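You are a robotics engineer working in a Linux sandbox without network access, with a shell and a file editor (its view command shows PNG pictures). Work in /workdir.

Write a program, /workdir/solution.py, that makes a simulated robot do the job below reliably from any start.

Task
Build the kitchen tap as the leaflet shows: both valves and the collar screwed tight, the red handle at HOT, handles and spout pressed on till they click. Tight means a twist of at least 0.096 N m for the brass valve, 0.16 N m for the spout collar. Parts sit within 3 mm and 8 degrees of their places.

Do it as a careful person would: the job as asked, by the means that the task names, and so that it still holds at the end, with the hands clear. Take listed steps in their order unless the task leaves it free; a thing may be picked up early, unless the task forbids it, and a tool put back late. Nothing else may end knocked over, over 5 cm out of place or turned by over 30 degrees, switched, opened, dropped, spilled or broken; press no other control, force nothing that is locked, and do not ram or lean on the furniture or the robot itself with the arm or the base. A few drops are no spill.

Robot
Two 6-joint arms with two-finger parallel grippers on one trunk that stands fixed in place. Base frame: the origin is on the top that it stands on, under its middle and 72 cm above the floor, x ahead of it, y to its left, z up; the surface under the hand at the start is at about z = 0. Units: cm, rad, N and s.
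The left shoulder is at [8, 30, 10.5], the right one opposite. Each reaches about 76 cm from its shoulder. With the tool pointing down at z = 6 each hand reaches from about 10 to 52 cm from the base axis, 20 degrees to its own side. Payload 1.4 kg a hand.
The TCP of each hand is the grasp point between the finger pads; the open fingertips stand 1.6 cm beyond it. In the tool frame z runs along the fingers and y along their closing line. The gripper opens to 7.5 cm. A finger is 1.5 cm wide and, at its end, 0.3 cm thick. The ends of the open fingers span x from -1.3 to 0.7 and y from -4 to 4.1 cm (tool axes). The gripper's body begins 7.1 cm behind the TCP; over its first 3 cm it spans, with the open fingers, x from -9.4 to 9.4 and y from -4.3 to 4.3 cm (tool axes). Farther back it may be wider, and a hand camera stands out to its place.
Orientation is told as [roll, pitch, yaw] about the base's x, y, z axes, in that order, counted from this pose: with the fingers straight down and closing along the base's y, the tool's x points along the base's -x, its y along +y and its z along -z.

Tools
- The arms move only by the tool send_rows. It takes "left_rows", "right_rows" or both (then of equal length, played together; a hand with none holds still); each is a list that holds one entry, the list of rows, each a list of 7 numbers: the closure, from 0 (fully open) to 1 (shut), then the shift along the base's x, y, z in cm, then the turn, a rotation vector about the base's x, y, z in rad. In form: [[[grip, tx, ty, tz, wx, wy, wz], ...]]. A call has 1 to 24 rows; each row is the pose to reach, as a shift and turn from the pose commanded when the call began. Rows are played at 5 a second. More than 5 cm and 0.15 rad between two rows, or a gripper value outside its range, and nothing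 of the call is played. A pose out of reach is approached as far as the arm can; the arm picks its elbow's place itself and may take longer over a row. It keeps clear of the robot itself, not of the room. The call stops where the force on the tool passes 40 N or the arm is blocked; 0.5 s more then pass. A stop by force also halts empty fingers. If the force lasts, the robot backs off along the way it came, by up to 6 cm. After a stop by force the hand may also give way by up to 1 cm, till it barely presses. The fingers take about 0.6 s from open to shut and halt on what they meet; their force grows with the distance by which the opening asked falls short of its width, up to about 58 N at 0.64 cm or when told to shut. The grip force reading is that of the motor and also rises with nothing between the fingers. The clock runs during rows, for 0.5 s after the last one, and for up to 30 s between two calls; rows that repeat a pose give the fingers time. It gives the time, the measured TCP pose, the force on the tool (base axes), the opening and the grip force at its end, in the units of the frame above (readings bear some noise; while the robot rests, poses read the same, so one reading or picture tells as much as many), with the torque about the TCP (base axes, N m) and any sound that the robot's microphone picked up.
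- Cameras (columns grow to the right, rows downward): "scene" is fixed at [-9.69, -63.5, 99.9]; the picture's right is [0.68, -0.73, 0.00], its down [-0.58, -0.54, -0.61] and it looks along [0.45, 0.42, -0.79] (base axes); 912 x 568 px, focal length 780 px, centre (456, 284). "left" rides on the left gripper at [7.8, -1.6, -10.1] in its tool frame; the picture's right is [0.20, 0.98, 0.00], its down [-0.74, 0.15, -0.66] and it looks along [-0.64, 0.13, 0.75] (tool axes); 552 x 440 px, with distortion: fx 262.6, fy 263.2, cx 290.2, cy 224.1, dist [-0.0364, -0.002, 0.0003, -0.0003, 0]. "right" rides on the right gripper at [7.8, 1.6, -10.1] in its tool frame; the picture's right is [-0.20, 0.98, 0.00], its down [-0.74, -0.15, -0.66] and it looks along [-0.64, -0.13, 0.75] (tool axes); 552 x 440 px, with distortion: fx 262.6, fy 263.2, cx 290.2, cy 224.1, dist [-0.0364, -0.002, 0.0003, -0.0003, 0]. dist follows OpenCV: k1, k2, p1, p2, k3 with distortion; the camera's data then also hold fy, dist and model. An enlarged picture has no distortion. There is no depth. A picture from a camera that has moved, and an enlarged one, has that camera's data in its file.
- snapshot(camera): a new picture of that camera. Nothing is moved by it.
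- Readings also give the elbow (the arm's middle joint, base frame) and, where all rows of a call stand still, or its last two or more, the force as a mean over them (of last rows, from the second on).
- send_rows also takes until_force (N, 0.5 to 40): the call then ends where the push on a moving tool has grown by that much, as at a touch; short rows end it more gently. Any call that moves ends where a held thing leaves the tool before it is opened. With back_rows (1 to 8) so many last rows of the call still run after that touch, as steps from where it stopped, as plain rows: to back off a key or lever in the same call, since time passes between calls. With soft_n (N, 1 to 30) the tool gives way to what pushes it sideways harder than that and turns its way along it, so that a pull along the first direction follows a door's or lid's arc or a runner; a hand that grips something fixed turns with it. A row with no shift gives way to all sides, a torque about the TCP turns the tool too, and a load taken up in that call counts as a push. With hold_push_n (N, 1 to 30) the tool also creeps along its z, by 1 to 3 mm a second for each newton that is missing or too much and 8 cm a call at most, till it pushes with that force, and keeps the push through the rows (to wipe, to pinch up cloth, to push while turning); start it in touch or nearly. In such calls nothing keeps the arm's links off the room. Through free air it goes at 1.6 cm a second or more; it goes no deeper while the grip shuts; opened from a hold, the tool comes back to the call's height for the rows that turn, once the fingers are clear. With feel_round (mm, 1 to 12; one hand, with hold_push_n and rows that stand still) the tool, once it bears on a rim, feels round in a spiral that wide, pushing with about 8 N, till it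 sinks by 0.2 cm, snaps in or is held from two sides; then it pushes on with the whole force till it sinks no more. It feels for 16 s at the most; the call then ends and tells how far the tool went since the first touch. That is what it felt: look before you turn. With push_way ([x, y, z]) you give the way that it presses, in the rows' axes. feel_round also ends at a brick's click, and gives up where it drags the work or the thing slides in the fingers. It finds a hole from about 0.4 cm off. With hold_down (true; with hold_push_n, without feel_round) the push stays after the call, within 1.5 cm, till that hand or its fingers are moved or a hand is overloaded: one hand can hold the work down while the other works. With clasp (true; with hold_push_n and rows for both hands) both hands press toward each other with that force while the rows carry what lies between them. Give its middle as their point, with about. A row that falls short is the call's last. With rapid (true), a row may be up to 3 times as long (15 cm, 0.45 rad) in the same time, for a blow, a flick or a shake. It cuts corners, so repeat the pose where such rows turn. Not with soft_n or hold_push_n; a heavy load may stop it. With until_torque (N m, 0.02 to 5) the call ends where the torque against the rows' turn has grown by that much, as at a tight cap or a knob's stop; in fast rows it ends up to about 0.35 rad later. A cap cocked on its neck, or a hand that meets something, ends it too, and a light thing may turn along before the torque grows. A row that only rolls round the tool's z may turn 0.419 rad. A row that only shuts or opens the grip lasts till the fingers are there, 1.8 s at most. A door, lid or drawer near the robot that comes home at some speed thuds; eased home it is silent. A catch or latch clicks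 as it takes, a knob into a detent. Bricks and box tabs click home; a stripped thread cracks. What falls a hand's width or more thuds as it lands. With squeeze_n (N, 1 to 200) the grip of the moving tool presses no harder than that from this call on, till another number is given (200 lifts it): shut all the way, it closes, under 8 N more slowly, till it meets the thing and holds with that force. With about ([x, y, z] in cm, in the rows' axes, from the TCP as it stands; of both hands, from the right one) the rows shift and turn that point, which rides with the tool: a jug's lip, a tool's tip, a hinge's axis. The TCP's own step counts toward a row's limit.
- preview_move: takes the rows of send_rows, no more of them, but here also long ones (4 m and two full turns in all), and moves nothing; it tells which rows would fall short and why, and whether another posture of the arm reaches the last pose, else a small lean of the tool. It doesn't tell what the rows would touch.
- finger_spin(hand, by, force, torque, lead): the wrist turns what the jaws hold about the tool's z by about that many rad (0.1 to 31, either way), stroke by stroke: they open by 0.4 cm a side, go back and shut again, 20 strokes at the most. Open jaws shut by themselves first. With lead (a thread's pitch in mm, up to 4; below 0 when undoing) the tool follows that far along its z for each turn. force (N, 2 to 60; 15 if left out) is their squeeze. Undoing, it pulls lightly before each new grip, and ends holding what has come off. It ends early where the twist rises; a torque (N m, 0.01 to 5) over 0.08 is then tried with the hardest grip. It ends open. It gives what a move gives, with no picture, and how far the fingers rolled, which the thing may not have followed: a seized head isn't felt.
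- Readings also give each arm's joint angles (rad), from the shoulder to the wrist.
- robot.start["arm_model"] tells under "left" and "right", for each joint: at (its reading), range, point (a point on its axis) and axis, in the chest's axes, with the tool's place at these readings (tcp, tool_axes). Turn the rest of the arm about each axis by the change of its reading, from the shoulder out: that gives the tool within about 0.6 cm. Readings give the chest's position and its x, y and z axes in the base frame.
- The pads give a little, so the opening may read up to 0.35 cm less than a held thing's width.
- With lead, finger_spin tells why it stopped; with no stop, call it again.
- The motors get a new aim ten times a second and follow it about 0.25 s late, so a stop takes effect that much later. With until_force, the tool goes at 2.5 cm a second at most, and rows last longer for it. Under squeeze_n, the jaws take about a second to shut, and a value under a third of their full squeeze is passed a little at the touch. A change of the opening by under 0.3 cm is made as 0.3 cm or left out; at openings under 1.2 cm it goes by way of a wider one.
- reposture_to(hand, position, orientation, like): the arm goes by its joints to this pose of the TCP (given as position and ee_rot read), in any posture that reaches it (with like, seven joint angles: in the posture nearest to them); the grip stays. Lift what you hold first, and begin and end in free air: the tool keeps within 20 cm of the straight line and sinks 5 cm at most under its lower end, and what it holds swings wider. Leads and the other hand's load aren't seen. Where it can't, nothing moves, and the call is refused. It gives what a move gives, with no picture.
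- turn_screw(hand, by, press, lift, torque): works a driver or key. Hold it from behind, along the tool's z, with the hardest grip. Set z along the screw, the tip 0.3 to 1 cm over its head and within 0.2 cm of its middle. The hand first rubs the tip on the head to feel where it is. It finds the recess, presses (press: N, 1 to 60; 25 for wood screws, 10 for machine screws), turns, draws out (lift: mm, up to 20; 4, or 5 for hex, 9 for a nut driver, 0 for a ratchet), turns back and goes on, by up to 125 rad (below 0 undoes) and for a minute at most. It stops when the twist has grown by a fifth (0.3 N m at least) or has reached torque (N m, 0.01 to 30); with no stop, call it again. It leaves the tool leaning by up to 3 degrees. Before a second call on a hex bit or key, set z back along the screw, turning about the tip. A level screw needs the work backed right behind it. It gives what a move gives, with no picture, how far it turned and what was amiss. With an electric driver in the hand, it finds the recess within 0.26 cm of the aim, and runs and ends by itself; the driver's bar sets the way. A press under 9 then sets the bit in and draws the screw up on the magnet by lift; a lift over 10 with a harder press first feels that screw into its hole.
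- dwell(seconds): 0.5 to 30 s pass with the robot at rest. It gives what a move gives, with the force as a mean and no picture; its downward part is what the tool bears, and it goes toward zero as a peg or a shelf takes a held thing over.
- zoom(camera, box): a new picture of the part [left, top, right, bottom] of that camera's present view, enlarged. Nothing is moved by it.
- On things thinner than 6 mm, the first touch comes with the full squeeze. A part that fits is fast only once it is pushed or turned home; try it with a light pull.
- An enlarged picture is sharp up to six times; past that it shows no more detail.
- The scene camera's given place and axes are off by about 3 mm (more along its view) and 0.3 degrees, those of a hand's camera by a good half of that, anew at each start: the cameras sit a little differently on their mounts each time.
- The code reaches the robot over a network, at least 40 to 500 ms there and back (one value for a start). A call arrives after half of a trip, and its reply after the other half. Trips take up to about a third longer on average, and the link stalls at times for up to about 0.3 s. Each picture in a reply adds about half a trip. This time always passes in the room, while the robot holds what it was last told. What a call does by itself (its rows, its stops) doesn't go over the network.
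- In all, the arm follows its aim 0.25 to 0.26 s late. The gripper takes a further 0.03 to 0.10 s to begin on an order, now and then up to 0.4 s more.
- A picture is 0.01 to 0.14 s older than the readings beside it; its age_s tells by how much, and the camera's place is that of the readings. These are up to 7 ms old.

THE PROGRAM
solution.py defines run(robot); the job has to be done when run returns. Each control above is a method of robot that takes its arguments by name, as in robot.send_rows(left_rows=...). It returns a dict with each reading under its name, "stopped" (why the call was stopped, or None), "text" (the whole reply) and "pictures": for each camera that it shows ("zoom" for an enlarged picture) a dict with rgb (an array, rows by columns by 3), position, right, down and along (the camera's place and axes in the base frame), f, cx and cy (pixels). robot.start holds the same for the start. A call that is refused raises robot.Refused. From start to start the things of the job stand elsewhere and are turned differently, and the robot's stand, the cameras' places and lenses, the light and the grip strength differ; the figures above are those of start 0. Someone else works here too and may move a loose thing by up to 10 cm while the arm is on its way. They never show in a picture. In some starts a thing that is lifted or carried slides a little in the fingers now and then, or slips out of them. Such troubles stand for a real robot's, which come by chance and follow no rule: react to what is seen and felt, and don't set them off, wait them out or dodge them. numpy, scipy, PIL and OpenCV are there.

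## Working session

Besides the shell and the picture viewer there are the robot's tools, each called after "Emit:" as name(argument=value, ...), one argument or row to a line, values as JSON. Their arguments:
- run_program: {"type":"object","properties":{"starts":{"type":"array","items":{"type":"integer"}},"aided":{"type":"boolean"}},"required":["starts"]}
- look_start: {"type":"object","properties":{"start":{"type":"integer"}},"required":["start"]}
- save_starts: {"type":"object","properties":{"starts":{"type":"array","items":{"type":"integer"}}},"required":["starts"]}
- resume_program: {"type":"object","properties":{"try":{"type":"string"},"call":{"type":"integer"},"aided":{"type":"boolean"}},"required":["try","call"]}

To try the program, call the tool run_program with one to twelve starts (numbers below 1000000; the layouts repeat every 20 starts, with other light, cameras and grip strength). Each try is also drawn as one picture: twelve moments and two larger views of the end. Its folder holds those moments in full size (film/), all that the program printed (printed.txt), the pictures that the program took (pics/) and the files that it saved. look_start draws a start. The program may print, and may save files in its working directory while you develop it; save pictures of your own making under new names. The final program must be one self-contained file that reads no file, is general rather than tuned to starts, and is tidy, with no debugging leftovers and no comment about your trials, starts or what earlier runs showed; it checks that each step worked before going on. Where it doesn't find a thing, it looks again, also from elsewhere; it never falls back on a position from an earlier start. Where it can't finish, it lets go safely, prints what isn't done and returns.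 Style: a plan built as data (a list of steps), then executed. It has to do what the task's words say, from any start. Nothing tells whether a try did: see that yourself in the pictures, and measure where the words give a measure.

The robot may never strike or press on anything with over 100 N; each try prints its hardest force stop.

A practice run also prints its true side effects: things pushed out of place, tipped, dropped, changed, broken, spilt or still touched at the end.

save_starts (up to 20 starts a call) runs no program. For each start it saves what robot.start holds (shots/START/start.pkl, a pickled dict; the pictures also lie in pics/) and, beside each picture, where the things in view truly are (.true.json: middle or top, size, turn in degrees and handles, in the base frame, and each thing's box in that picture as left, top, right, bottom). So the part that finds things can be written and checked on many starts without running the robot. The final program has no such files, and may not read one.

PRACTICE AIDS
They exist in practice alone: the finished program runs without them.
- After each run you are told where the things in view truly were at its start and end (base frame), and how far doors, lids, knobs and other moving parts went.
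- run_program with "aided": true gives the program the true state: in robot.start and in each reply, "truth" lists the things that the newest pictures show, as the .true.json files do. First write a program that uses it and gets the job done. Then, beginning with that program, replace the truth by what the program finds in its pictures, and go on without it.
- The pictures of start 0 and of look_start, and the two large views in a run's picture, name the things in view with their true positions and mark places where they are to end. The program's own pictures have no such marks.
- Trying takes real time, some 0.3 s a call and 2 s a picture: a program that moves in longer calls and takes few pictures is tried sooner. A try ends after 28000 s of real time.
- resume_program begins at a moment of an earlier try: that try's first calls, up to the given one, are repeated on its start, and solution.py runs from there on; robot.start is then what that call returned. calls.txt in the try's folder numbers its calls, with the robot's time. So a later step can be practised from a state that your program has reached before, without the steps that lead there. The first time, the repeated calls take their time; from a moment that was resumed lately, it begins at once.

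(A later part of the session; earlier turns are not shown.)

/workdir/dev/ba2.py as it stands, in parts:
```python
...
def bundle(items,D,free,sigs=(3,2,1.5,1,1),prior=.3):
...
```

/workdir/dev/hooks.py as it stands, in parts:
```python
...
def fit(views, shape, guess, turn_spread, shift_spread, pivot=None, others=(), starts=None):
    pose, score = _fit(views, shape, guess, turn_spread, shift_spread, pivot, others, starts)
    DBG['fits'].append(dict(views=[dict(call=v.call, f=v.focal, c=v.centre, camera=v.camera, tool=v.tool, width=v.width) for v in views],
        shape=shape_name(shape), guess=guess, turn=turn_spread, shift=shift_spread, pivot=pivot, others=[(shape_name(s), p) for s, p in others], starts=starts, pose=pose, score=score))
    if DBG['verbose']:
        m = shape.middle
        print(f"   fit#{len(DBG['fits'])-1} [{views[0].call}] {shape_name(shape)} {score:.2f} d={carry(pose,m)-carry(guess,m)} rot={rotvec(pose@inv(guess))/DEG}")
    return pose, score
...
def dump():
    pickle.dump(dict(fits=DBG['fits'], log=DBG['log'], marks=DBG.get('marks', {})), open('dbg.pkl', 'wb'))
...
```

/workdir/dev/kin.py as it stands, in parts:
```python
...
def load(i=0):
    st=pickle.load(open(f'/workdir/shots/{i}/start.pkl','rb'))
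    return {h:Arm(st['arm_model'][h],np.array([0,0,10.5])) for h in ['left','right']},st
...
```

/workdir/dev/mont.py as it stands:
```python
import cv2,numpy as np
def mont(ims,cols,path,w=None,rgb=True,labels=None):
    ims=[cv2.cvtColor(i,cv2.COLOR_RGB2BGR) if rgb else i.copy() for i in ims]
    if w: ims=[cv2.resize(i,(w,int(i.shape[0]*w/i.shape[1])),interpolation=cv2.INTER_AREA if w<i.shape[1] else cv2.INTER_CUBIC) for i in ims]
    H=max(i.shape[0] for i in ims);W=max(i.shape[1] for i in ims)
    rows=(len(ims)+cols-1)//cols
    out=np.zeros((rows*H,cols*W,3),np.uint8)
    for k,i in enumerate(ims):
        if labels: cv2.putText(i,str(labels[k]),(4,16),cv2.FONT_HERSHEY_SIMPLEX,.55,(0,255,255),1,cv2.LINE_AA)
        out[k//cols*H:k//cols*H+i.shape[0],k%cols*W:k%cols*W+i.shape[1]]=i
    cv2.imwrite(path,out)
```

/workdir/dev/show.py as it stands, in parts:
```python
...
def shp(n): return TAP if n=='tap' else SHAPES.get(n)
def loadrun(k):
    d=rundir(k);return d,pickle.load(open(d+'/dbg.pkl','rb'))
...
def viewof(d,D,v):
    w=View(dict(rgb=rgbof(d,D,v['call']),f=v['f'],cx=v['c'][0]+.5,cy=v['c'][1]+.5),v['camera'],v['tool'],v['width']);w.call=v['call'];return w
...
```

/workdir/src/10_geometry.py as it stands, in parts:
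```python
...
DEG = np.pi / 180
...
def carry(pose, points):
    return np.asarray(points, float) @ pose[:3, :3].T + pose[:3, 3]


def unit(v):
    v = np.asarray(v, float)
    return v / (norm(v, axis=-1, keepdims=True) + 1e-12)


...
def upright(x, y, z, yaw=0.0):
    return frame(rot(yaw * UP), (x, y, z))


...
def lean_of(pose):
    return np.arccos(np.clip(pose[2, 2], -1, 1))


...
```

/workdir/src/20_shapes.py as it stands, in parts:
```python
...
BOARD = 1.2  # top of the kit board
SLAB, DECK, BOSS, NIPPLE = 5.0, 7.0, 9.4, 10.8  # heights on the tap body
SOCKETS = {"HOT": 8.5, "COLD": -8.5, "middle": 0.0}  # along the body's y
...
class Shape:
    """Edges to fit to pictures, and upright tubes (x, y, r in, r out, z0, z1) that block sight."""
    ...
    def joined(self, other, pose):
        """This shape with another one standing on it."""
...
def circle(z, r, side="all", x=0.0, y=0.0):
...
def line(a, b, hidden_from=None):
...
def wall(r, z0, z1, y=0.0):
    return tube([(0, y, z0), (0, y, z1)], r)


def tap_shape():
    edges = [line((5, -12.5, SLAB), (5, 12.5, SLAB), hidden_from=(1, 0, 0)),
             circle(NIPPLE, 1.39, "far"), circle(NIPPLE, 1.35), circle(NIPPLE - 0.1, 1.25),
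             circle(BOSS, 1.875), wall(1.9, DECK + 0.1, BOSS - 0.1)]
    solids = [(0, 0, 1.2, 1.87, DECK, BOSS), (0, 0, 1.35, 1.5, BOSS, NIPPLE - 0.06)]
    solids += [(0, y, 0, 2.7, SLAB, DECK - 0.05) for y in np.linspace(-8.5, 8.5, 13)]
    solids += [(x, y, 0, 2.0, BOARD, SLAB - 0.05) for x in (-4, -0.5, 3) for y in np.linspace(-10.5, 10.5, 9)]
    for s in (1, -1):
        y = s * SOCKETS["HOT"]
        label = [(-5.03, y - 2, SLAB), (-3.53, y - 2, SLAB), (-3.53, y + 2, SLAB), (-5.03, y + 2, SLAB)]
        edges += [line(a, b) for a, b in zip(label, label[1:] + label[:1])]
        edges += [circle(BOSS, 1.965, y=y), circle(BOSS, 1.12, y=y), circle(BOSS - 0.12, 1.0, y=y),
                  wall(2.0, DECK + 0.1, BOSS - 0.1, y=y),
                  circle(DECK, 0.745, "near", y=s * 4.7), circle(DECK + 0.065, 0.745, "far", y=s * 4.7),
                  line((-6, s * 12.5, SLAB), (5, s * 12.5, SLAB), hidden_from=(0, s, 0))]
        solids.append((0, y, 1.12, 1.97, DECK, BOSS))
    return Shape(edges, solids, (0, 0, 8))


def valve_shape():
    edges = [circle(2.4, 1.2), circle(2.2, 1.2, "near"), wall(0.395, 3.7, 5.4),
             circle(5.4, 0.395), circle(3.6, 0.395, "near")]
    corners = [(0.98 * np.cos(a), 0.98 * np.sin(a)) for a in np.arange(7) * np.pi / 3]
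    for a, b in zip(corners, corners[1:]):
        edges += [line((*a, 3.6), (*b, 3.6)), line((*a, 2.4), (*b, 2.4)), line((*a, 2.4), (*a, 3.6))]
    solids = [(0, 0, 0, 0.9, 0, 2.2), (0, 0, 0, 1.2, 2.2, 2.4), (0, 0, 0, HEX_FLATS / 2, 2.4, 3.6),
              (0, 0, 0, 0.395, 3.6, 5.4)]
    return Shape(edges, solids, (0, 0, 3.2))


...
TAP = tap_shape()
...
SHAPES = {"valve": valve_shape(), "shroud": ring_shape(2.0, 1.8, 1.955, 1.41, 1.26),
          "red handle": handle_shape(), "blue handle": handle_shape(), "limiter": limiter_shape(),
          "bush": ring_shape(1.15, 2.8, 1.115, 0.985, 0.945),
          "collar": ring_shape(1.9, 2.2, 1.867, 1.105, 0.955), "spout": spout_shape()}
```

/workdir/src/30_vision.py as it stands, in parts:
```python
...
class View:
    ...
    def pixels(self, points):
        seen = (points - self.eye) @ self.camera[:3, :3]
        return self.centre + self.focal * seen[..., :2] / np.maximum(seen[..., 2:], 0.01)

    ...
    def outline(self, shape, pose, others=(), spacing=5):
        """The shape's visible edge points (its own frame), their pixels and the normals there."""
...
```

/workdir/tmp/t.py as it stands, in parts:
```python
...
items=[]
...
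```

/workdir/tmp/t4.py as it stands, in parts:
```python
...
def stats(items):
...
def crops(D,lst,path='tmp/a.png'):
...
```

View /workdir/tmp/a.png

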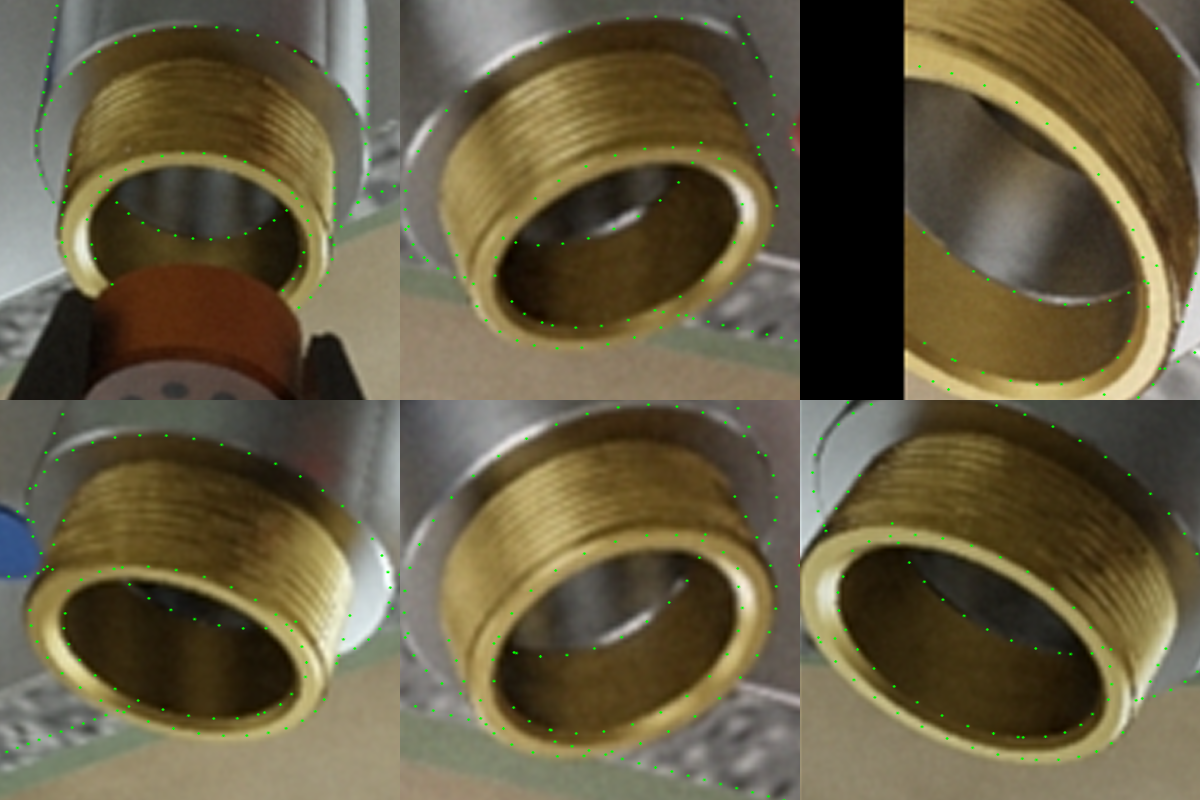

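```bash
cd /workdir && cat > tmp/t5.py <<'E'
import sys; sys.path.insert(0,'dev'); sys.path.insert(0,'tmp')
from t4 import *
D1,Ts=pickle.load(open('tmp/ba2.pkl','rb'))
items[:]=[it for it in items if it['name'] in Ts]
D0={k:v-(.18 if k in('slab','lab','deck','dtop','boss','mboss','zin','bfar','mfar') else 0) for k,v in D1.items()}
D0.update(nip=10.8,rin=1.27,rbore=1.16,zbore=10.72,rout=1.48,zout=10.72,sxz=5.0,syz=5.0,rtop=1.45,ztop=10.8,zthr=9.42,rthb=1.5)
def tap3(D):
    g=type('G',(),D)
    edges=[line((g.sx,-12.5,g.sxz),(g.sx,12.5,g.sxz),hidden_from=(1,0,0)),circle(g.nip,g.rin,'near'),circle(g.zbore,g.rbore,'far'),circle(g.zout,g.rout,'far'),circle(g.zin,g.rlow,'far'),wall(g.rthr,9.6,10.7),
      circle(g.mboss,g.rm,'near'),circle(g.mfar,g.rmfar,'far'),wall(g.rmw,7.3,9.3)]
    solids=[(0,0,1.25,1.85,g.deck,g.mboss-.02),(0,0,1.33,1.42,g.mboss,g.nip-.02)]
    solids+=[(0,y,0,2.7,g.slab,g.deck-.05) for y in np.linspace(-8.5,8.5,13)]
    solids+=[(x,y,0,2.0,BOARD,g.slab-.15) for x in (-4,-.5,3) for y in np.linspace(-10.5,10.5,9)]
    for s in (1,-1):
        y=s*g.sp
        label=[(g.lx0,s*g.ly0,g.lab),(g.lx1,s*g.ly0,g.lab),(g.lx1,s*g.ly1,g.lab),(g.lx0,s*g.ly1,g.lab)]
        edges+=[line(a,b) for a,b in zip(label,label[1:]+label[:1])]
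        edges+=[circle(g.boss,g.rbt,'near',y=y),circle(g.bfar,g.rfar,'far',y=y),circle(g.bfar,g.rc,y=y),circle(g.bfar-g.ch,g.rh,y=y),wall(g.rb,7.3,9.3,y=y),circle(g.deck,g.rd,'near',y=s*g.dot),circle(g.dtop,g.rd,'far',y=s*g.dot),line((-5.5,s*g.sy,g.syz),(5,s*g.sy,g.syz),hidden_from=(0,s,0))]
        solids.append((0,y,1.12,1.95,g.deck,g.boss-.02))
    return Shape(edges,solids,(0,0,8))
for it in items: it['T']=Ts[it['name']]@upright(0,0,.18);it['make']=tap3
if __name__=='__main__':
    free=[k for k in D0 if k not in ('boss','sp','sxf','slab','cn','c2','rtop','ztop','zthr','rthb')]
    D=bundle(items,D0,free,prior=.15,sigs=(2,1.5,1.2,1,1));stats(items)
    pickle.dump((D,{it['name']:it['T'] for it in items}),open('tmp/ba3.pkl','wb'))
    crops(D,[(n,0,10.2,2.3) for n in [('013',567),('013',356),('013',300),('011',169),('013',508),('009',25)]])
E
python3 tmp/t5.py
```

```text
s 2 median 0.476
s 1.5 median 0.379
s 1.2 median 0.332
s 1 median 0.306
s 1 median 0.293
lab=5.064(0.010) deck=7.218(0.010) dtop=7.237(0.010) mboss=9.421(0.011) nip=10.824(0.011) rm=1.842(0.004) rmw=1.894(0.002) rbt=1.969(0.004) rb=1.993(0.002) rc=1.104(0.004) rh=1.004(0.005) ch=0.141(0.010) lx0=-4.951(0.005) lx1=-3.456(0.005) ly0=6.525(0.004) ly1=10.523(0.005) dot=4.713(0.002) rd=0.739(0.003) sx=5.074(0.044) sy=12.475(0.008) rin=1.252(0.005) rbore=1.161(0.005) rout=1.486(0.005) rthr=1.495(0.003) zin=9.416(0.017) rlow=1.204(0.012) bfar=9.606(0.009) rfar=1.980(0.004) mfar=9.382(0.015) rmfar=1.908(0.005) zbore=10.725(0.011) zout=10.736(0.011) sxz=5.117(0.056) syz=5.044(0.014)
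0 1804 0.76 0.44 | 1 479 0.93 0.37 | 2 405 0.73 0.23 | 3 525 0.92 0.68 | 4 323 0.9 0.62 | 5 249 0.99 0.29 | 6 658 0.98 0.31 | 7 395 0.93 0.37 | 8 488 0.97 0.26 | 9 117 0.99 0.26 | 10 351 1.0 0.13 | 11 118 1.0 0.19 | 12 318 1.0 0.08 | 13 540 0.94 0.56 | 14 259 0.92 0.49 | 15 152 0.93 0.22 | 16 134 0.91 0.64 | 17 406 0.93 0.47 | 18 320 1.0 0.11 | 19 338 1.0 0.14 | 20 381 0.97 0.29 | 21 85 0.94 0.22 | 22 283 0.96 0.16 | 23 89 0.84 0.38 | 24 175 0.98 0.13 | 25 516 0.85 0.78 | 26 217 0.98 0.37 | 27 100 0.94 0.4 | 28 96 0.94 0.78 | 29 385 0.93 0.31 | 30 312 0.98 0.14 | 31 352 0.99 0.31 | 32 383 0.94 0.23 | 
```

View /workdir/tmp/a.png

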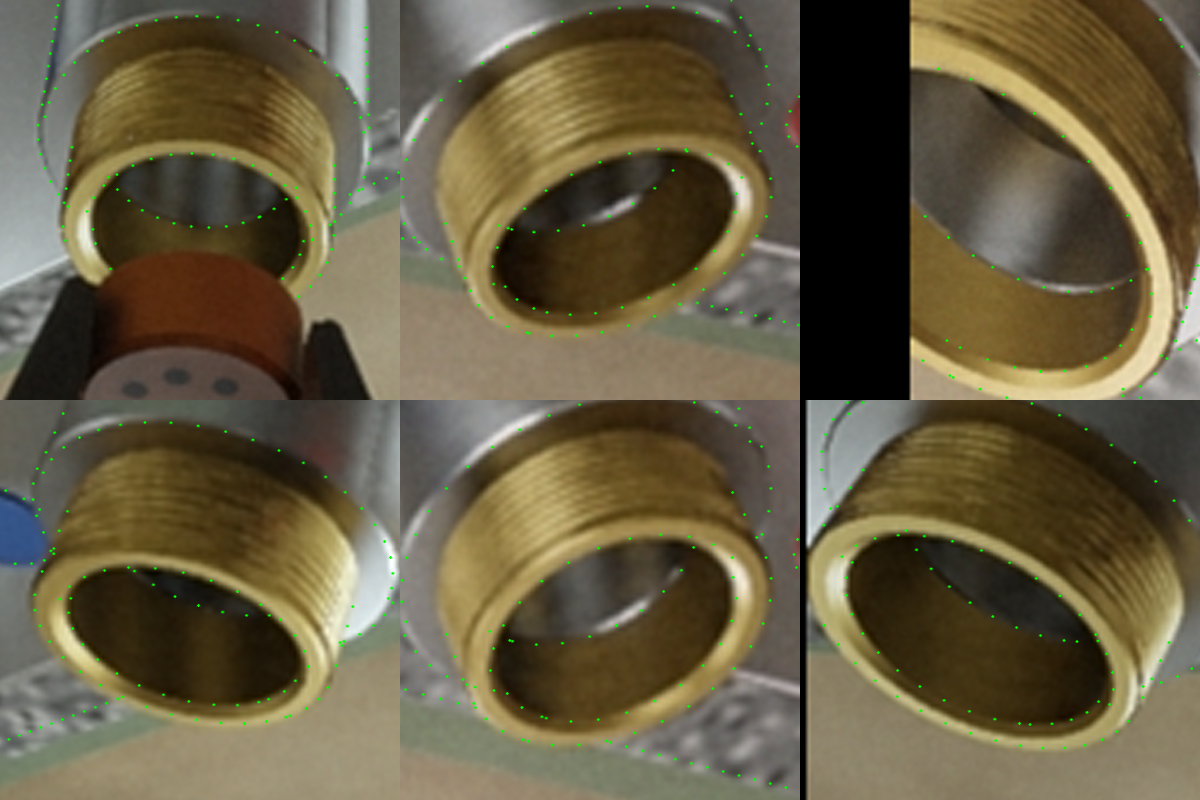

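```bash
cd /workdir && python3 - <<'E'
s=open('src/20_shapes.py').read()
a=s.index('def tap_shape():');b=s.index('def valve_shape():')
s=s[:a]+'''def tap_shape():
    edges = [line((5.07, -12.5, 5.12), (5.07, 12.5, 5.12), hidden_from=(1, 0, 0)),
             circle(NIPPLE + 0.02, 1.255, "near"), circle(NIPPLE - 0.075, 1.16, "far"), circle(NIPPLE - 0.065, 1.485, "far"),
             circle(SHOULDER + 0.015, 1.2, "far"), wall(1.495, SHOULDER + 0.2, NIPPLE - 0.1),
             circle(SHOULDER + 0.02, 1.845, "near"), circle(SHOULDER - 0.02, 1.905, "far"), wall(1.895, DECK + 0.1, SHOULDER - 0.1)]
    solids = [(0, 0, 1.25, 1.85, DECK, SHOULDER), (0, 0, 1.33, 1.42, SHOULDER, NIPPLE)]
    solids += [(0, y, 0, 2.7, SLAB, DECK - 0.05) for y in np.linspace(-8.5, 8.5, 13)]
    solids += [(x, y, 0, 2.0, BOARD, SLAB - 0.1) for x in (-4, -0.5, 3) for y in np.linspace(-10.5, 10.5, 9)]
    for s in (1, -1):
        y = s * SOCKETS["HOT"]
        label = [(x, s * along, SLAB) for x, along in ((-4.95, 6.525), (-3.455, 6.525), (-3.455, 10.52), (-4.95, 10.52))]
        edges += [line(a, b) for a, b in zip(label, label[1:] + label[:1])]
        edges += [circle(BOSS, 1.975, y=y), circle(BOSS, 1.105, y=y), circle(BOSS - 0.135, 1.0, y=y),
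                  wall(1.995, DECK + 0.1, BOSS - 0.3, y=y), circle(DECK + 0.03, 0.74, y=s * 4.71),
                  line((-5.5, s * 12.475, SLAB - 0.02), (5, s * 12.475, SLAB - 0.02), hidden_from=(0, s, 0))]
        solids.append((0, y, 1.12, 1.96, DECK, BOSS))
    return Shape(edges, solids, (0, 0, 8))


'''+s[b:]
s=s.replace('SLAB, DECK, BOSS, NIPPLE = 5.0, 7.0, 9.4, 10.8','SLAB, DECK, SHOULDER, BOSS, NIPPLE = 5.06, 7.2, 9.4, 9.6, 10.8')
open('src/20_shapes.py','w').write(s)
E
cat > tmp/t6.py <<'E'
import sys; sys.path.insert(0,'dev')
from show import *
H={'valve':5.4,'shroud':1.8,'red handle':3.05,'blue handle':3.05,'limiter':1.2,'bush':2.8,'collar':2.2}
KEY={'valve':'brass','red handle':'red tap','blue handle':'blue tap'}
def things(D,c):
    for cc,n,kw,r in D['log']:
        if cc==c:
            t=r.get('truth');return t['things'] if isinstance(t,dict) else t
def builtat(r,c):
    b=[]
    if r=='011' and c>140 or r=='013': b.append(('valve',-8.5,7.4))
    if r=='013': b.append(('valve',8.5,7.4))
    if r=='013' and c>320: b.append(('shroud',8.5,9.6))
    if r=='013' and c>370: b.append(('shroud',-8.5,9.6))
    if r=='013' and c>440: b.append(('red handle',8.5,11.45))
    if r=='013' and c>520: b.append(('blue handle',-8.5,11.45))
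    return b
CASES=[('011',19,'valve'),('011',28,'valve'),('011',36,'valve'),('011',163,'valve'),('011',166,'valve'),('011',169,'valve')]+[('013',c,k) for k,cs in [('shroud',(297,300,308,349,353,356)),('red handle',(401,405,408)),('blue handle',(478,482,487)),('limiter',(564,567,571)),('bush',(602,606,610)),('collar',(642,645,653))] for c in cs]
RUNS={r:loadrun(r) for r in ('011','013')}
def case(r,c,k):
    d,D=RUNS[r];f=[f for f in D['fits'] if f['shape']=='tap' and f['views'][0]['call']==c][0];v=viewof(d,D,f['views'][0])
    oth=[(shp(a),b) for a,b in f['others']]
    held=min([(a,b) for a,b in f['others'] if a==k or 'handle' in k and 'handle' in a],key=lambda x:norm(x[1][:3,3]-v.tool[:3,3]))[1]
    sh=TAP
    for kk,y,z in builtat(r,c):
        if kk!='valve': sh=sh.joined(SHAPES[kk],upright(0,y,z))
        else: oth.append((SHAPES[kk],f['pose']@upright(0,y,z)))
    T,s=fit([v],sh,f['pose']@upright(0,0,-.1),1.5*DEG,.2,v.tool[:3,3],oth)
    ts=things(D,c);tp=[t for t in ts if t['name']=='tap body'][0]
    TW=upright(tp['centre'][0],tp['centre'][1],0,(tp['yaw']+90)*DEG)
    return v,T,s,held,TW,ts,sh
if __name__=='__main__':
  for r,c,k in CASES:
    v,T,s,held,TW,ts,sh=case(r,c,k)
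    P,s2=fit([v],SHAPES[k],held,1.5*DEG,.15)
    e=[carry(TW@inv(T)@p,(0,0,H[k]/2)) for p in (held,P)]
    t=min([t for t in ts if KEY.get(k,k) in t['name']],key=lambda t:norm(t['centre']-e[0]))
    los=unit(carry(TW@inv(T),v.eye)-e[0])
    print(r,c,k[:7].ljust(7),f'{s:.2f} {s2:.2f}','err hold',e[0]-t['centre'],'refit',e[1]-t['centre'],'los',los,'lean %.1f %.1f'%(lean_of(inv(T)@held)/DEG,lean_of(inv(T)@P)/DEG),t['tilt'],TW[:2,3])
E
python3 tmp/t6.py
```

```text
011 19 valve   0.64 0.77 err hold [-0.03  0.02 -0.01] refit [-0.02  0.02 -0.01] los [-0.59  0.63  0.5 ] lean 1.5 1.4 2 [36.5 -4. ]
011 28 valve   0.65 0.77 err hold [ 0.08 -0.01 -0.14] refit [ 0.08 -0.01 -0.09] los [-0.57  0.65  0.5 ] lean 1.3 1.2 1 [36.5 -4. ]
011 36 valve   0.64 0.78 err hold [ 0.04 -0.04 -0.15] refit [ 0.05 -0.04 -0.09] los [-0.59  0.65  0.48] lean 0.4 0.6 1 [36.5 -4. ]
011 163 valve   0.63 0.76 err hold [-0.16 -0.01 -0.  ] refit [-0.16 -0.01  0.  ] los [-0.63  0.35  0.7 ] lean 3.5 3.3 3 [36.4 -4. ]
011 166 valve   0.64 0.78 err hold [-0.1   0.01  0.08] refit [-0.09  0.    0.08] los [-0.64  0.38  0.67] lean 1.4 1.4 1 [36.4 -4. ]
011 169 valve   0.65 0.77 err hold [-0.16  0.09  0.09] refit [-0.14  0.08  0.08] los [-0.64  0.38  0.67] lean 1.5 1.4 1 [36.4 -4. ]
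013 297 shroud  0.70 0.75 err hold [-0.06 -0.06  0.09] refit [-0.06 -0.06  0.09] los [-0.6  -0.57  0.57] lean 2.3 2.2 2 [36.4 -4. ]
013 300 shroud  0.73 0.79 err hold [-0.05 -0.08 -0.  ] refit [-0.04 -0.06 -0.01] los [-0.61 -0.54  0.57] lean 0.7 0.8 1 [36.4 -4. ]
013 308 shroud  0.70 0.78 err hold [0.05 0.01 0.01] refit [0.06 0.02 0.  ] los [-0.6  -0.54  0.58] lean 0.5 0.5 1 [36.4 -4. ]
013 349 shroud  0.67 0.74 err hold [-0.04 -0.08  0.02] refit [-0.02 -0.07  0.  ] los [-0.69 -0.28  0.66] lean 1.5 1.8 1 [36.4 -4. ]
013 353 shroud  0.68 0.76 err hold [-0.05 -0.09  0.  ] refit [-0.03 -0.08 -0.01] los [-0.69 -0.28  0.67] lean 1.0 1.2 1 [36.4 -4. ]
013 356 shroud  0.64 0.74 err hold [ 0.01  0.   -0.04] refit [ 0.03  0.01 -0.06] los [-0.71 -0.27  0.66] lean 1.8 2.2 1 [36.4 -4. ]
013 401 red han 0.58 0.86 err hold [-0.06 -0.11  0.05] refit [-0.06 -0.11  0.04] los [-0.61  0.34  0.71] lean 1.3 1.3 1 [36.4 -4. ]
013 405 red han 0.57 0.85 err hold [-0.07 -0.08  0.02] refit [-0.06 -0.09  0.02] los [-0.62  0.36  0.69] lean 0.7 0.7 1 [36.4 -4. ]
013 408 red han 0.58 0.86 err hold [-0.05 -0.09  0.02] refit [-0.05 -0.1   0.02] los [-0.62  0.36  0.69] lean 0.6 0.7 1 [36.4 -4. ]
013 478 blue ha 0.62 0.81 err hold [ 0.07 -0.06  0.04] refit [ 0.08 -0.06  0.04] los [-0.61  0.65  0.46] lean 3.3 3.2 4 [36.5 -4. ]
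013 482 blue ha 0.64 0.87 err hold [ 0.03 -0.01  0.09] refit [ 0.05 -0.03  0.09] los [-0.64  0.66  0.4 ] lean 1.8 1.9 2 [36.5 -4. ]
013 487 blue ha 0.61 0.86 err hold [0.11 0.   0.02] refit [ 0.13 -0.01  0.02] los [-0.63  0.66  0.4 ] lean 1.5 1.6 2 [36.5 -4. ]
013 564 limiter 0.59 0.70 err hold [ 0.14 -0.07 -0.14] refit [ 0.18 -0.1  -0.18] los [-0.62  0.49  0.62] lean 1.5 1.7 1 [36.6 -3.9]
013 567 limiter 0.60 0.73 err hold [ 0.22 -0.09 -0.12] refit [ 0.21 -0.09 -0.12] los [-0.62  0.49  0.62] lean 1.7 1.6 1 [36.6 -3.9]
013 571 limiter 0.61 0.74 err hold [ 0.18 -0.11 -0.2 ] refit [ 0.15 -0.09 -0.17] los [-0.62  0.49  0.62] lean 1.7 1.5 1 [36.6 -3.9]
013 602 bush    0.58 0.55 err hold [ 0.16  0.09 -0.16] refit [ 0.17  0.08 -0.18] los [-0.61 -0.4   0.69] lean 1.0 0.6 1 [36.6 -3.9]
013 606 bush    0.56 0.56 err hold [ 0.19  0.08 -0.17] refit [ 0.21  0.09 -0.2 ] los [-0.61 -0.39  0.69] lean 0.5 0.3 1 [36.6 -3.9]
013 610 bush    0.55 0.56 err hold [ 0.13  0.13 -0.21] refit [ 0.16  0.13 -0.24] los [-0.61 -0.39  0.69] lean 0.7 0.5 1 [36.6 -3.9]
013 642 collar  0.59 0.77 err hold [ 0.03  0.05 -0.03] refit [ 0.04  0.05 -0.04] los [-0.62 -0.38  0.69] lean 1.5 1.8 1 [36.6 -3.9]
013 645 collar  0.56 0.73 err hold [ 0.08  0.08 -0.06] refit [ 0.09  0.08 -0.07] los [-0.62 -0.38  0.68] lean 0.8 1.0 1 [36.6 -3.9]
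013 653 collar  0.56 0.77 err hold [ 0.04  0.02 -0.06] refit [ 0.04  0.02 -0.06] los [-0.63 -0.39  0.67] lean 1.1 1.3 1 [36.6 -3.9]
```

```bash
cd /workdir && cat > tmp/t7.py <<'E'
import sys; sys.path.insert(0,'dev')
from show import *
d,D=loadrun('013')
last={}
for c,n,kw,r in D['log']:
    if 549<=c<=580 or 586<=c<=600:
        if n!='send_rows': print(c,n);continue
        s='left' if 'left_rows' in kw else 'right';R=np.array(kw[s+'_rows'][0]);p=np.array(r[s+'_position'])
        print(c,s[0],len(R),'cmd',R[-1,:4],'moved',p-last.get(s,p),'F',np.array(r[s+'_wrist_force']).round(1),r['time_s'],np.array(r[s+'_joint angles']).round(3).tolist()[1:5]);last[s]=p
import pickle
print([np.round(pickle.load(open(f'shots/{i}/start.pkl','rb'))['pictures']['scene']['position']).tolist() for i in range(20)])
E
python3 tmp/t7.py | sed 's/  */ /g'
```

```text
549 zoom
550 l 7 cmd [ 0.41 0.08 -0.26 -0.76] moved [0. 0. 0.] F [-0.3 -1.7 0.2] 1019.0 [0.651, 0.0, 1.26, 0.881]
551 l 7 cmd [ 0.41 -0.04 0.12 -0.65] moved [-0.06 0.16 -0.72] F [ 0.7 -2.5 0.2] 1021.0 [0.651, 0.0, 1.29, 0.855]
552 l 2 cmd [ 0.41 0.03 -0.04 -0.11] moved [0.04 0. 0.01] F [ 0.9 -3.1 1.1] 1022.0 [0.649, 0.0, 1.29, 0.853]
553 l 3 cmd [ 0.41 -0.01 -0.04 -0.12] moved [-0.02 -0.05 -0.02] F [ 0.7 -0.5 1.3] 1023.3 [0.651, 0.0, 1.29, 0.852]
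554 l 2 cmd [ 0.41 0.02 -0.02 -0.09] moved [-0.04 -0.08 -0.06] F [-1.4 3.7 0.1] 1024.3 [0.667, 0.0, 1.262, 0.878]
555 l 2 cmd [ 0.41 0.06 0.07 -0.05] moved [ 0.06 -0.01 0.01] F [-1.1 1.9 0.3] 1025.3 [0.668, 0.0, 1.26, 0.878]
556 l 2 cmd [ 0.41 0. 0.08 -0.06] moved [0.03 0.01 0. ] F [0. 0.4 1.1] 1026.3 [0.668, 0.0, 1.262, 0.878]
557 zoom
558 l 3 cmd [ 0.41 -0.14 -0.03 -0.04] moved [-0.04 -0.01 -0.01] F [ 0.1 0.8 -0.7] 1028.0 [0.668, 0.0, 1.262, 0.878]
559 l 7 cmd [1. 0. 0. 0.] moved [-0.09 0.16 -0.35] F [-0.8 0.4 -0.3] 1031.6 [0.668, 0.0, 1.272, 0.873]
560 zoom
561 l 6 cmd [1. 0. 0. 2.5] moved [0.01 0.07 1.92] F [-1.2 1.3 -2.5] 1033.8 [0.668, 0.0, 1.196, 0.958]
562 l 13 cmd [ 1. 11.43 9.29 11.07] moved [11.48 9.18 11.17] F [ 3.2 -3.8 2.6] 1037.1 [0.705, 0.0, 0.679, 1.438]
563 l 3 cmd [ 1. 0. 0. -1.77] moved [-0.07 -0.01 -1.85] F [ 1.6 -3.5 0.3] 1038.3 [0.663, 0.0, 0.827, 1.339]
564 zoom
565 zoom
566 l 6 cmd [ 1. -0.17 0.26 -0.51] moved [-0.15 0.24 -0.51] F [ 2.9 -2.5 1.5] 1041.5 [0.637, 0.0, 0.892, 1.3]
567 zoom
568 l 5 cmd [ 1. -0. -0.04 -0.36] moved [-0.03 -0.04 -0.44] F [ 2.2 -2.3 2. ] 1044.1 [0.632, 0.0, 0.92, 1.279]
569 l 2 cmd [1. 0.07 0.09 0. ] moved [ 0.02 0.03 -0.02] F [ 1.4 -2.3 1.7] 1045.1 [0.632, 0.0, 0.922, 1.278]
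570 l 2 cmd [1. 0.05 0.07 0. ] moved [0.06 0.07 0.06] F [ 0.3 -1.4 -0.6] 1046.1 [0.628, 0.0, 0.923, 1.278]
571 zoom
572 l 3 cmd [ 1. -0.13 -0.18 0. ] moved [-0.06 -0.03 0.02] F [ 1. -1.2 -0.7] 1048.3 [0.628, 0.0, 0.923, 1.278]
573 l 2 cmd [ 1. -0.01 -0.07 0. ] moved [ 0.01 -0.01 0.01] F [-0.9 0.1 -1. ] 1049.5 [0.628, 0.0, 0.923, 1.278]
574 l 2 cmd [ 1. -0.02 -0.06 0. ] moved [ 0.01 -0.11 0.1 ] F [-1.3 -0.1 -1.2] 1050.5 [0.628, 0.0, 0.918, 1.278]
575 l 3 cmd [ 1. -0.04 0.05 -0.21] moved [ 0. 0.02 -0.16] F [ 1.3 -1.1 0.2] 1051.7 [0.628, 0.0, 0.925, 1.272]
576 l 5 cmd [ 1. -0.02 0.02 -0.4 ] moved [-0.01 -0.01 -0.52] F [ 2.3 -2.9 1. ] 1053.3 [0.625, 0.0, 0.951, 1.253]
577 l 5 cmd [ 1. -0.01 0.03 -0.4 ] moved [-0.03 0.04 -0.39] F [ 3.6 -2.6 1.5] 1055.0 [0.618, 0.0, 0.979, 1.232]
578 l 4 cmd [ 1. 0.01 -0. -0.29] moved [-0.01 0. -0.02] F [ 1.5 -3.4 2.8] 1056.4 [0.607, 0.0, 0.998, 1.216]
579 l 4 cmd [ 1. 0.01 0.01 -0.27] moved [ 0.04 0.05 -0.02] F [0.3 0.2 1.3] 1057.8 [0.599, 0.0, 1.016, 1.203]
580 l 4 cmd [ 1. -0.03 -0.02 -0.26] moved [-0.06 -0.05 0.01] F [ 1.6 -2.7 3.6] 1059.3 [0.595, 0.0, 1.021, 1.199]
586 l 19 cmd [ 0.53 -9.99 42.48 5.12] moved [-10.01 42.56 7.11] F [-2.1 -0.7 -3.3] 1071.9 [-0.342, 0.0, 1.799, 1.285]
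587 l 2 cmd [0.53 0. 0. 0. ] moved [-0.01 0.02 0. ] F [-0.8 -0.4 -2.3] 1072.9 [-0.342, 0.0, 1.799, 1.285]
588 r 18 cmd [ 1. -1.12 33.31 -1.77] moved [0. 0. 0.] F [-1. -1.1 -1.5] 1077.2 [0.143, 0.0, 1.435, 1.389]
589 r 9 cmd [ 0.4 0. -0. -10.72] moved [ 0.12 0.32 -10.36] F [1.1 0. 1.2] 1079.6 [0.14, 0.0, 1.852, 0.97]
590 zoom
591 r 7 cmd [ 0.4 0.42 -0.57 -1.26] moved [ 0.29 -0.5 -1.28] F [-0.7 0.1 1.2] 1082.1 [0.169, 0.0, 1.871, 0.951]
592 r 6 cmd [ 0.4 0.17 -0.03 -1.22] moved [ 0.22 -0.04 -1.23] F [0. 1. 1.1] 1083.9 [0.185, 0.0, 1.902, 0.904]
593 zoom
594 r 7 cmd [ 0.4 -0.07 -0.04 -0.62] moved [-0.08 0.03 -0.68] F [-0.1 0.3 1.2] 1086.4 [0.195, 0.0, 1.918, 0.883]
595 zoom
596 r 3 cmd [ 0.4 0. -0.06 -0.11] moved [ 0.02 -0.08 -0.04] F [0.3 1.3 0.5] 1088.0 [0.195, 0.0, 1.92, 0.881]
597 r 7 cmd [1. 0. 0. 0.] moved [-0.06 -0.07 -0.3 ] F [-0.1 0.8 1.4] 1091.6 [0.197, 0.0, 1.93, 0.871]
598 zoom
599 r 6 cmd [1. 0. 0. 2.5] moved [-0.2 -0.29 1.8 ] F [ 0.5 0.7 -1. ] 1093.8 [0.182, 0.0, 1.874, 0.96]
600 r 13 cmd [ 1. 11. 2.24 11.02] moved [10.89 2.51 11.74] F [-1.2 -1.6 -2.2] 1097.1 [0.522, 0.0, 0.935, 1.482]
[[-10.0, -64.0, 100.0], [7.0, -100.0, 69.0], [-62.0, 84.0, 45.0], [-75.0, -108.0, 125.0], [-25.0, -123.0, 148.0], [-22.0, -3.0, 144.0], [-20.0, -92.0, 120.0], [16.0, -110.0, 43.0], [8.0, -110.0, 48.0], [-32.0, -73.0, 78.0], [-21.0, 9.0, 144.0], [4.0, -140.0, 62.0], [-24.0, -82.0, 73.0], [-17.0, -94.0, 118.0], [-22.0, -77.0, 130.0], [-15.0, -84.0, 129.0], [-49.0, -101.0, 90.0], [-16.0, -77.0, 86.0], [10.0, -98.0, 69.0], [-11.0, -2.0, 111.0]]
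```

```bash
cd /workdir && cat > tmp/t7.py <<'E'
import sys; sys.path.insert(0,'dev')
from show import *
for run in ('011','013'):
  d,D=loadrun(run)
  last={};aim={};cl={};t0=0;hist=[]
  for c,n,kw,r in D['log']:
    if n!='send_rows': t0=r.get('time_s',t0);continue
    s='left' if 'left_rows' in kw else 'right';R=np.array(kw[s+'_rows'][0]);p=np.array(r[s+'_position'])
    mv=p-last.get(s,p)
    if np.abs(R[:,1:]).max()<1e-6 and R[-1,0]==1 and cl.get(s)!=1 and (run=='013' or c<70 or 140<c<200): print(run,c,s[0],len(R),'g %.2f->%.2f'%(cl.get(s,-1),R[-1,0]),'moved',mv,'dt %.1f'%(r['time_s']-t0),'prev cmd/mv z',[(round(a,2),round(b,2)) for a,b in hist[-4:]],kw.get('squeeze_n'))
    last[s]=p;cl[s]=R[-1,0];t0=r['time_s'];hist.append((float(R[-1,3]),float(mv[2])))
E
python3 tmp/t7.py | sed 's/  */ /g'
```

```text
011 14 l 7 g 0.48->1.00 moved [ 0.09 0.03 -0.18] dt 4.2 prev cmd/mv z [(-2.16, -1.8), (-1.32, -1.18), (-2.84, -2.91), (-0.57, -0.61)] 25
011 59 r 7 g 0.55->1.00 moved [0.14 0.07 0.02] dt 3.1 prev cmd/mv z [(-3.52, -3.73), (-3.23, -3.25), (-0.49, -0.35), (-0.09, -0.08)] 25
011 65 r 7 g 0.55->1.00 moved [ 0.1 -0.02 0.21] dt 3.0 prev cmd/mv z [(0.0, 0.0), (-0.05, -0.25), (0.0, 0.0), (0.21, 0.14)] 25
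011 158 l 7 g 0.48->1.00 moved [-0.03 -0.05 -0.2 ] dt 4.1 prev cmd/mv z [(-1.44, -0.91), (-3.19, -2.79), (-1.12, -1.08), (-0.04, -0.03)] 25
011 193 l 7 g 0.55->1.00 moved [ 0.03 -0.09 0.02] dt 3.0 prev cmd/mv z [(-0.51, -0.11), (-0.4, -0.58), (0.18, 0.0), (0.18, 0.09)] 25
011 199 l 7 g 0.55->1.00 moved [ 0.09 -0.06 -0.02] dt 3.0 prev cmd/mv z [(0.0, 0.01), (0.21, 0.1), (0.0, 0.26), (-0.15, -0.08)] 25
013 292 r 7 g 0.17->1.00 moved [-0.05 0.11 -0.1 ] dt 4.1 prev cmd/mv z [(-1.12, -1.16), (-1.28, -1.14), (-0.68, -0.7), (-0.13, -0.18)] 20
013 344 r 7 g 0.17->1.00 moved [-0.06 0.03 -0.17] dt 3.8 prev cmd/mv z [(-1.09, -1.17), (-1.3, -1.21), (-0.63, -0.71), (-0.11, -0.13)] 20
013 396 l 7 g 0.16->1.00 moved [ 0.05 0.06 -0.04] dt 3.2 prev cmd/mv z [(-0.11, 0.0), (-0.11, -0.01), (-0.11, 0.01), (-0.12, -0.06)] 25
013 473 l 7 g 0.16->1.00 moved [-0.01 0.02 0. ] dt 3.4 prev cmd/mv z [(0.13, 0.22), (-0.09, 0.0), (-0.09, -0.1), (0.0, 0.01)] 25
013 559 l 7 g 0.41->1.00 moved [-0.09 0.16 -0.35] dt 3.6 prev cmd/mv z [(-0.09, -0.06), (-0.05, 0.01), (-0.06, 0.0), (-0.04, -0.01)] 15
013 597 r 7 g 0.40->1.00 moved [-0.06 -0.07 -0.3 ] dt 3.6 prev cmd/mv z [(-1.26, -1.28), (-1.22, -1.23), (-0.62, -0.68), (-0.11, -0.04)] 15
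013 637 r 7 g 0.20->1.00 moved [-0.05 0.02 0. ] dt 3.2 prev cmd/mv z [(0.0, -0.21), (0.16, 0.06), (0.11, 0.01), (0.11, 0.14)] 25
```

```bash
cd /workdir && cat > tmp/t8.py <<'E'
import sys; sys.path.insert(0,'dev')
from ba2 import *
d,D=loadrun('013')
ims=[]
for k in ('limiter','bush','collar'):
    fs=[f for f in D['fits'] if f['shape']==k]
    print(k,[(f['views'][0]['call'],round(f['score'],2)) for f in fs])
    for f in (fs[0],fs[2],fs[4]):
        v=viewof(d,D,f['views'][0]);T=f['pose'];z={'limiter':.6,'bush':1.4,'collar':1.1}[k]
        c=v.pixels(carry(T,[(0,0,z)]))[0];rad={'limiter':1.5,'bush':2.1,'collar':2.5}[k]*v.focal/norm(carry(T,(0,0,z))-v.eye);s=170/rad
        M=np.array([[s,0,170-s*c[0]],[0,s,170-s*c[1]]])
        im=cv2.warpAffine(v.rgb,M,(340,340),flags=cv2.INTER_CUBIC)
        for u in v.outline(SHAPES[k],T,spacing=9)[1]: cv2.circle(im,tuple(np.round((M@np.r_[u,1])*16).astype(int)),12,(0,255,0),-1,cv2.LINE_AA,4)
        ims.append(im)
mont(ims,3,'tmp/a.png')
E
python3 tmp/t8.py
```

```text
limiter [(545, 0.65), (549, 0.55), (557, 0.52), (560, 0.46), (565, 0.63)]
bush [(590, 0.67), (593, 0.64), (595, 0.62), (598, 0.57), (603, 0.61)]
collar [(624, 0.65), (627, 0.65), (630, 0.63), (638, 0.69), (643, 0.74), (663, 0.73)]
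```

View /workdir/tmp/a.png

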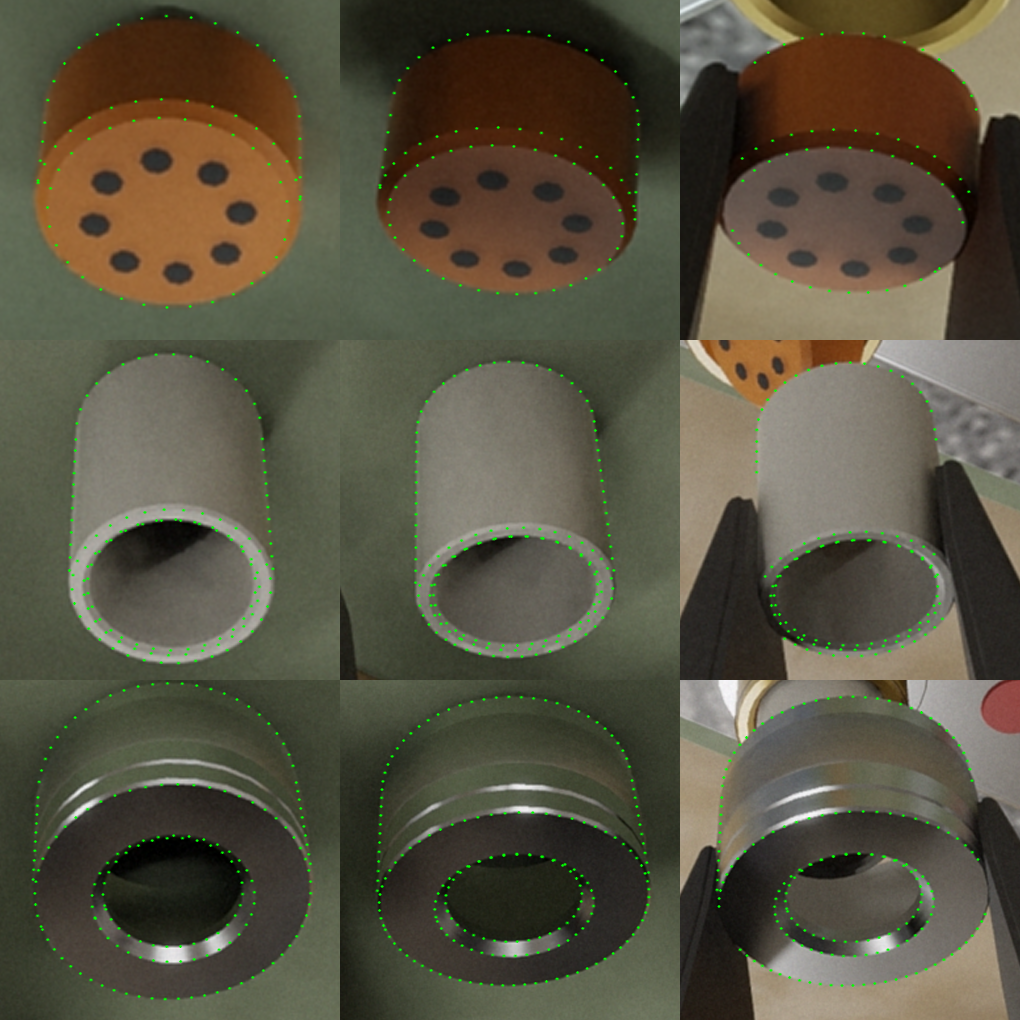

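```bash
cd /workdir && cat > tmp/t8.py <<'E'
import sys; sys.path.insert(0,'dev')
from ba2 import *
d,D=loadrun('013')
def lim(D):
    g=type('G',(),D);return Shape([circle(g.h,g.fo),circle(g.zb,g.r,'near'),wall(g.r,.1,1.05),circle(g.zc,g.r,'near')],[(0,0,0,g.fo-.02,0,g.h)],(0,0,.8))
def bush(D):
    g=type('G',(),D);return Shape([circle(g.h,g.fo),circle(g.zb,g.r,'near'),wall(g.r,.1,2.7),circle(g.h,g.fi,'near'),circle(g.h-.03,g.bo,'far')],[(0,0,g.fi+.02,g.fo-.02,0,g.h)],(0,0,2))
for k,mk,D0,free in [('limiter',lim,dict(r=1.08,h=1.2,fo=.98,zb=.02,zc=1.1),['fo','zb','zc']),('bush',bush,dict(r=1.125,h=2.8,fo=1.1,zb=.05,fi=.95,bo=.93),['fo','zb','fi','bo'])]:
    items=[dict(v=viewof(d,D,f['views'][0]),T=f['pose'],make=mk,others=[]) for f in D['fits'] if f['shape']==k]
    for it in items:
        it['T']=fit([it['v']],mk(D0),it['T'],.02,.3)[0]
    bundle(items,D0,free,sigs=(2,1.5,1,1))
    print([np.round(lean_of(it['T'])/DEG,1) for it in items])
for c,n,kw,r in D['log']:
    if c in (292,344,396,473,559,597,637,561,599): print(c,r['left_grip_width'],r['right_grip_width'],r['left_gripper_force'],r['right_gripper_force'])
E
python3 tmp/t8.py
```

```text
s 2 median 0.399
s 1.5 median 0.253
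s 1 median 0.219
s 1 median 0.148
fo=0.989(0.004) zb=0.112(0.008) zc=1.094(0.006)
[np.float64(1.8), np.float64(1.7), np.float64(1.7), np.float64(1.2), np.float64(2.2)]
s 2 median 0.616
s 1.5 median 0.311
s 1 median 0.237
s 1 median 0.181
fo=1.112(0.003) zb=0.108(0.010) fi=0.928(0.004) bo=0.898(0.003)
[np.float64(1.1), np.float64(0.6), np.float64(0.7), np.float64(1.0), np.float64(0.8)]
292 3.36 3.92 0.1 16.5
344 3.36 3.88 0.0 16.1
396 3.92 5.28 20.9 0.1
473 3.92 5.28 21.8 0.1
559 2.12 0.0 13.6 17.2
561 2.12 0.0 13.7 16.8
597 3.52 2.16 0.2 15.9
599 3.52 2.16 0.0 15.7
637 3.52 3.72 0.1 22.3
```

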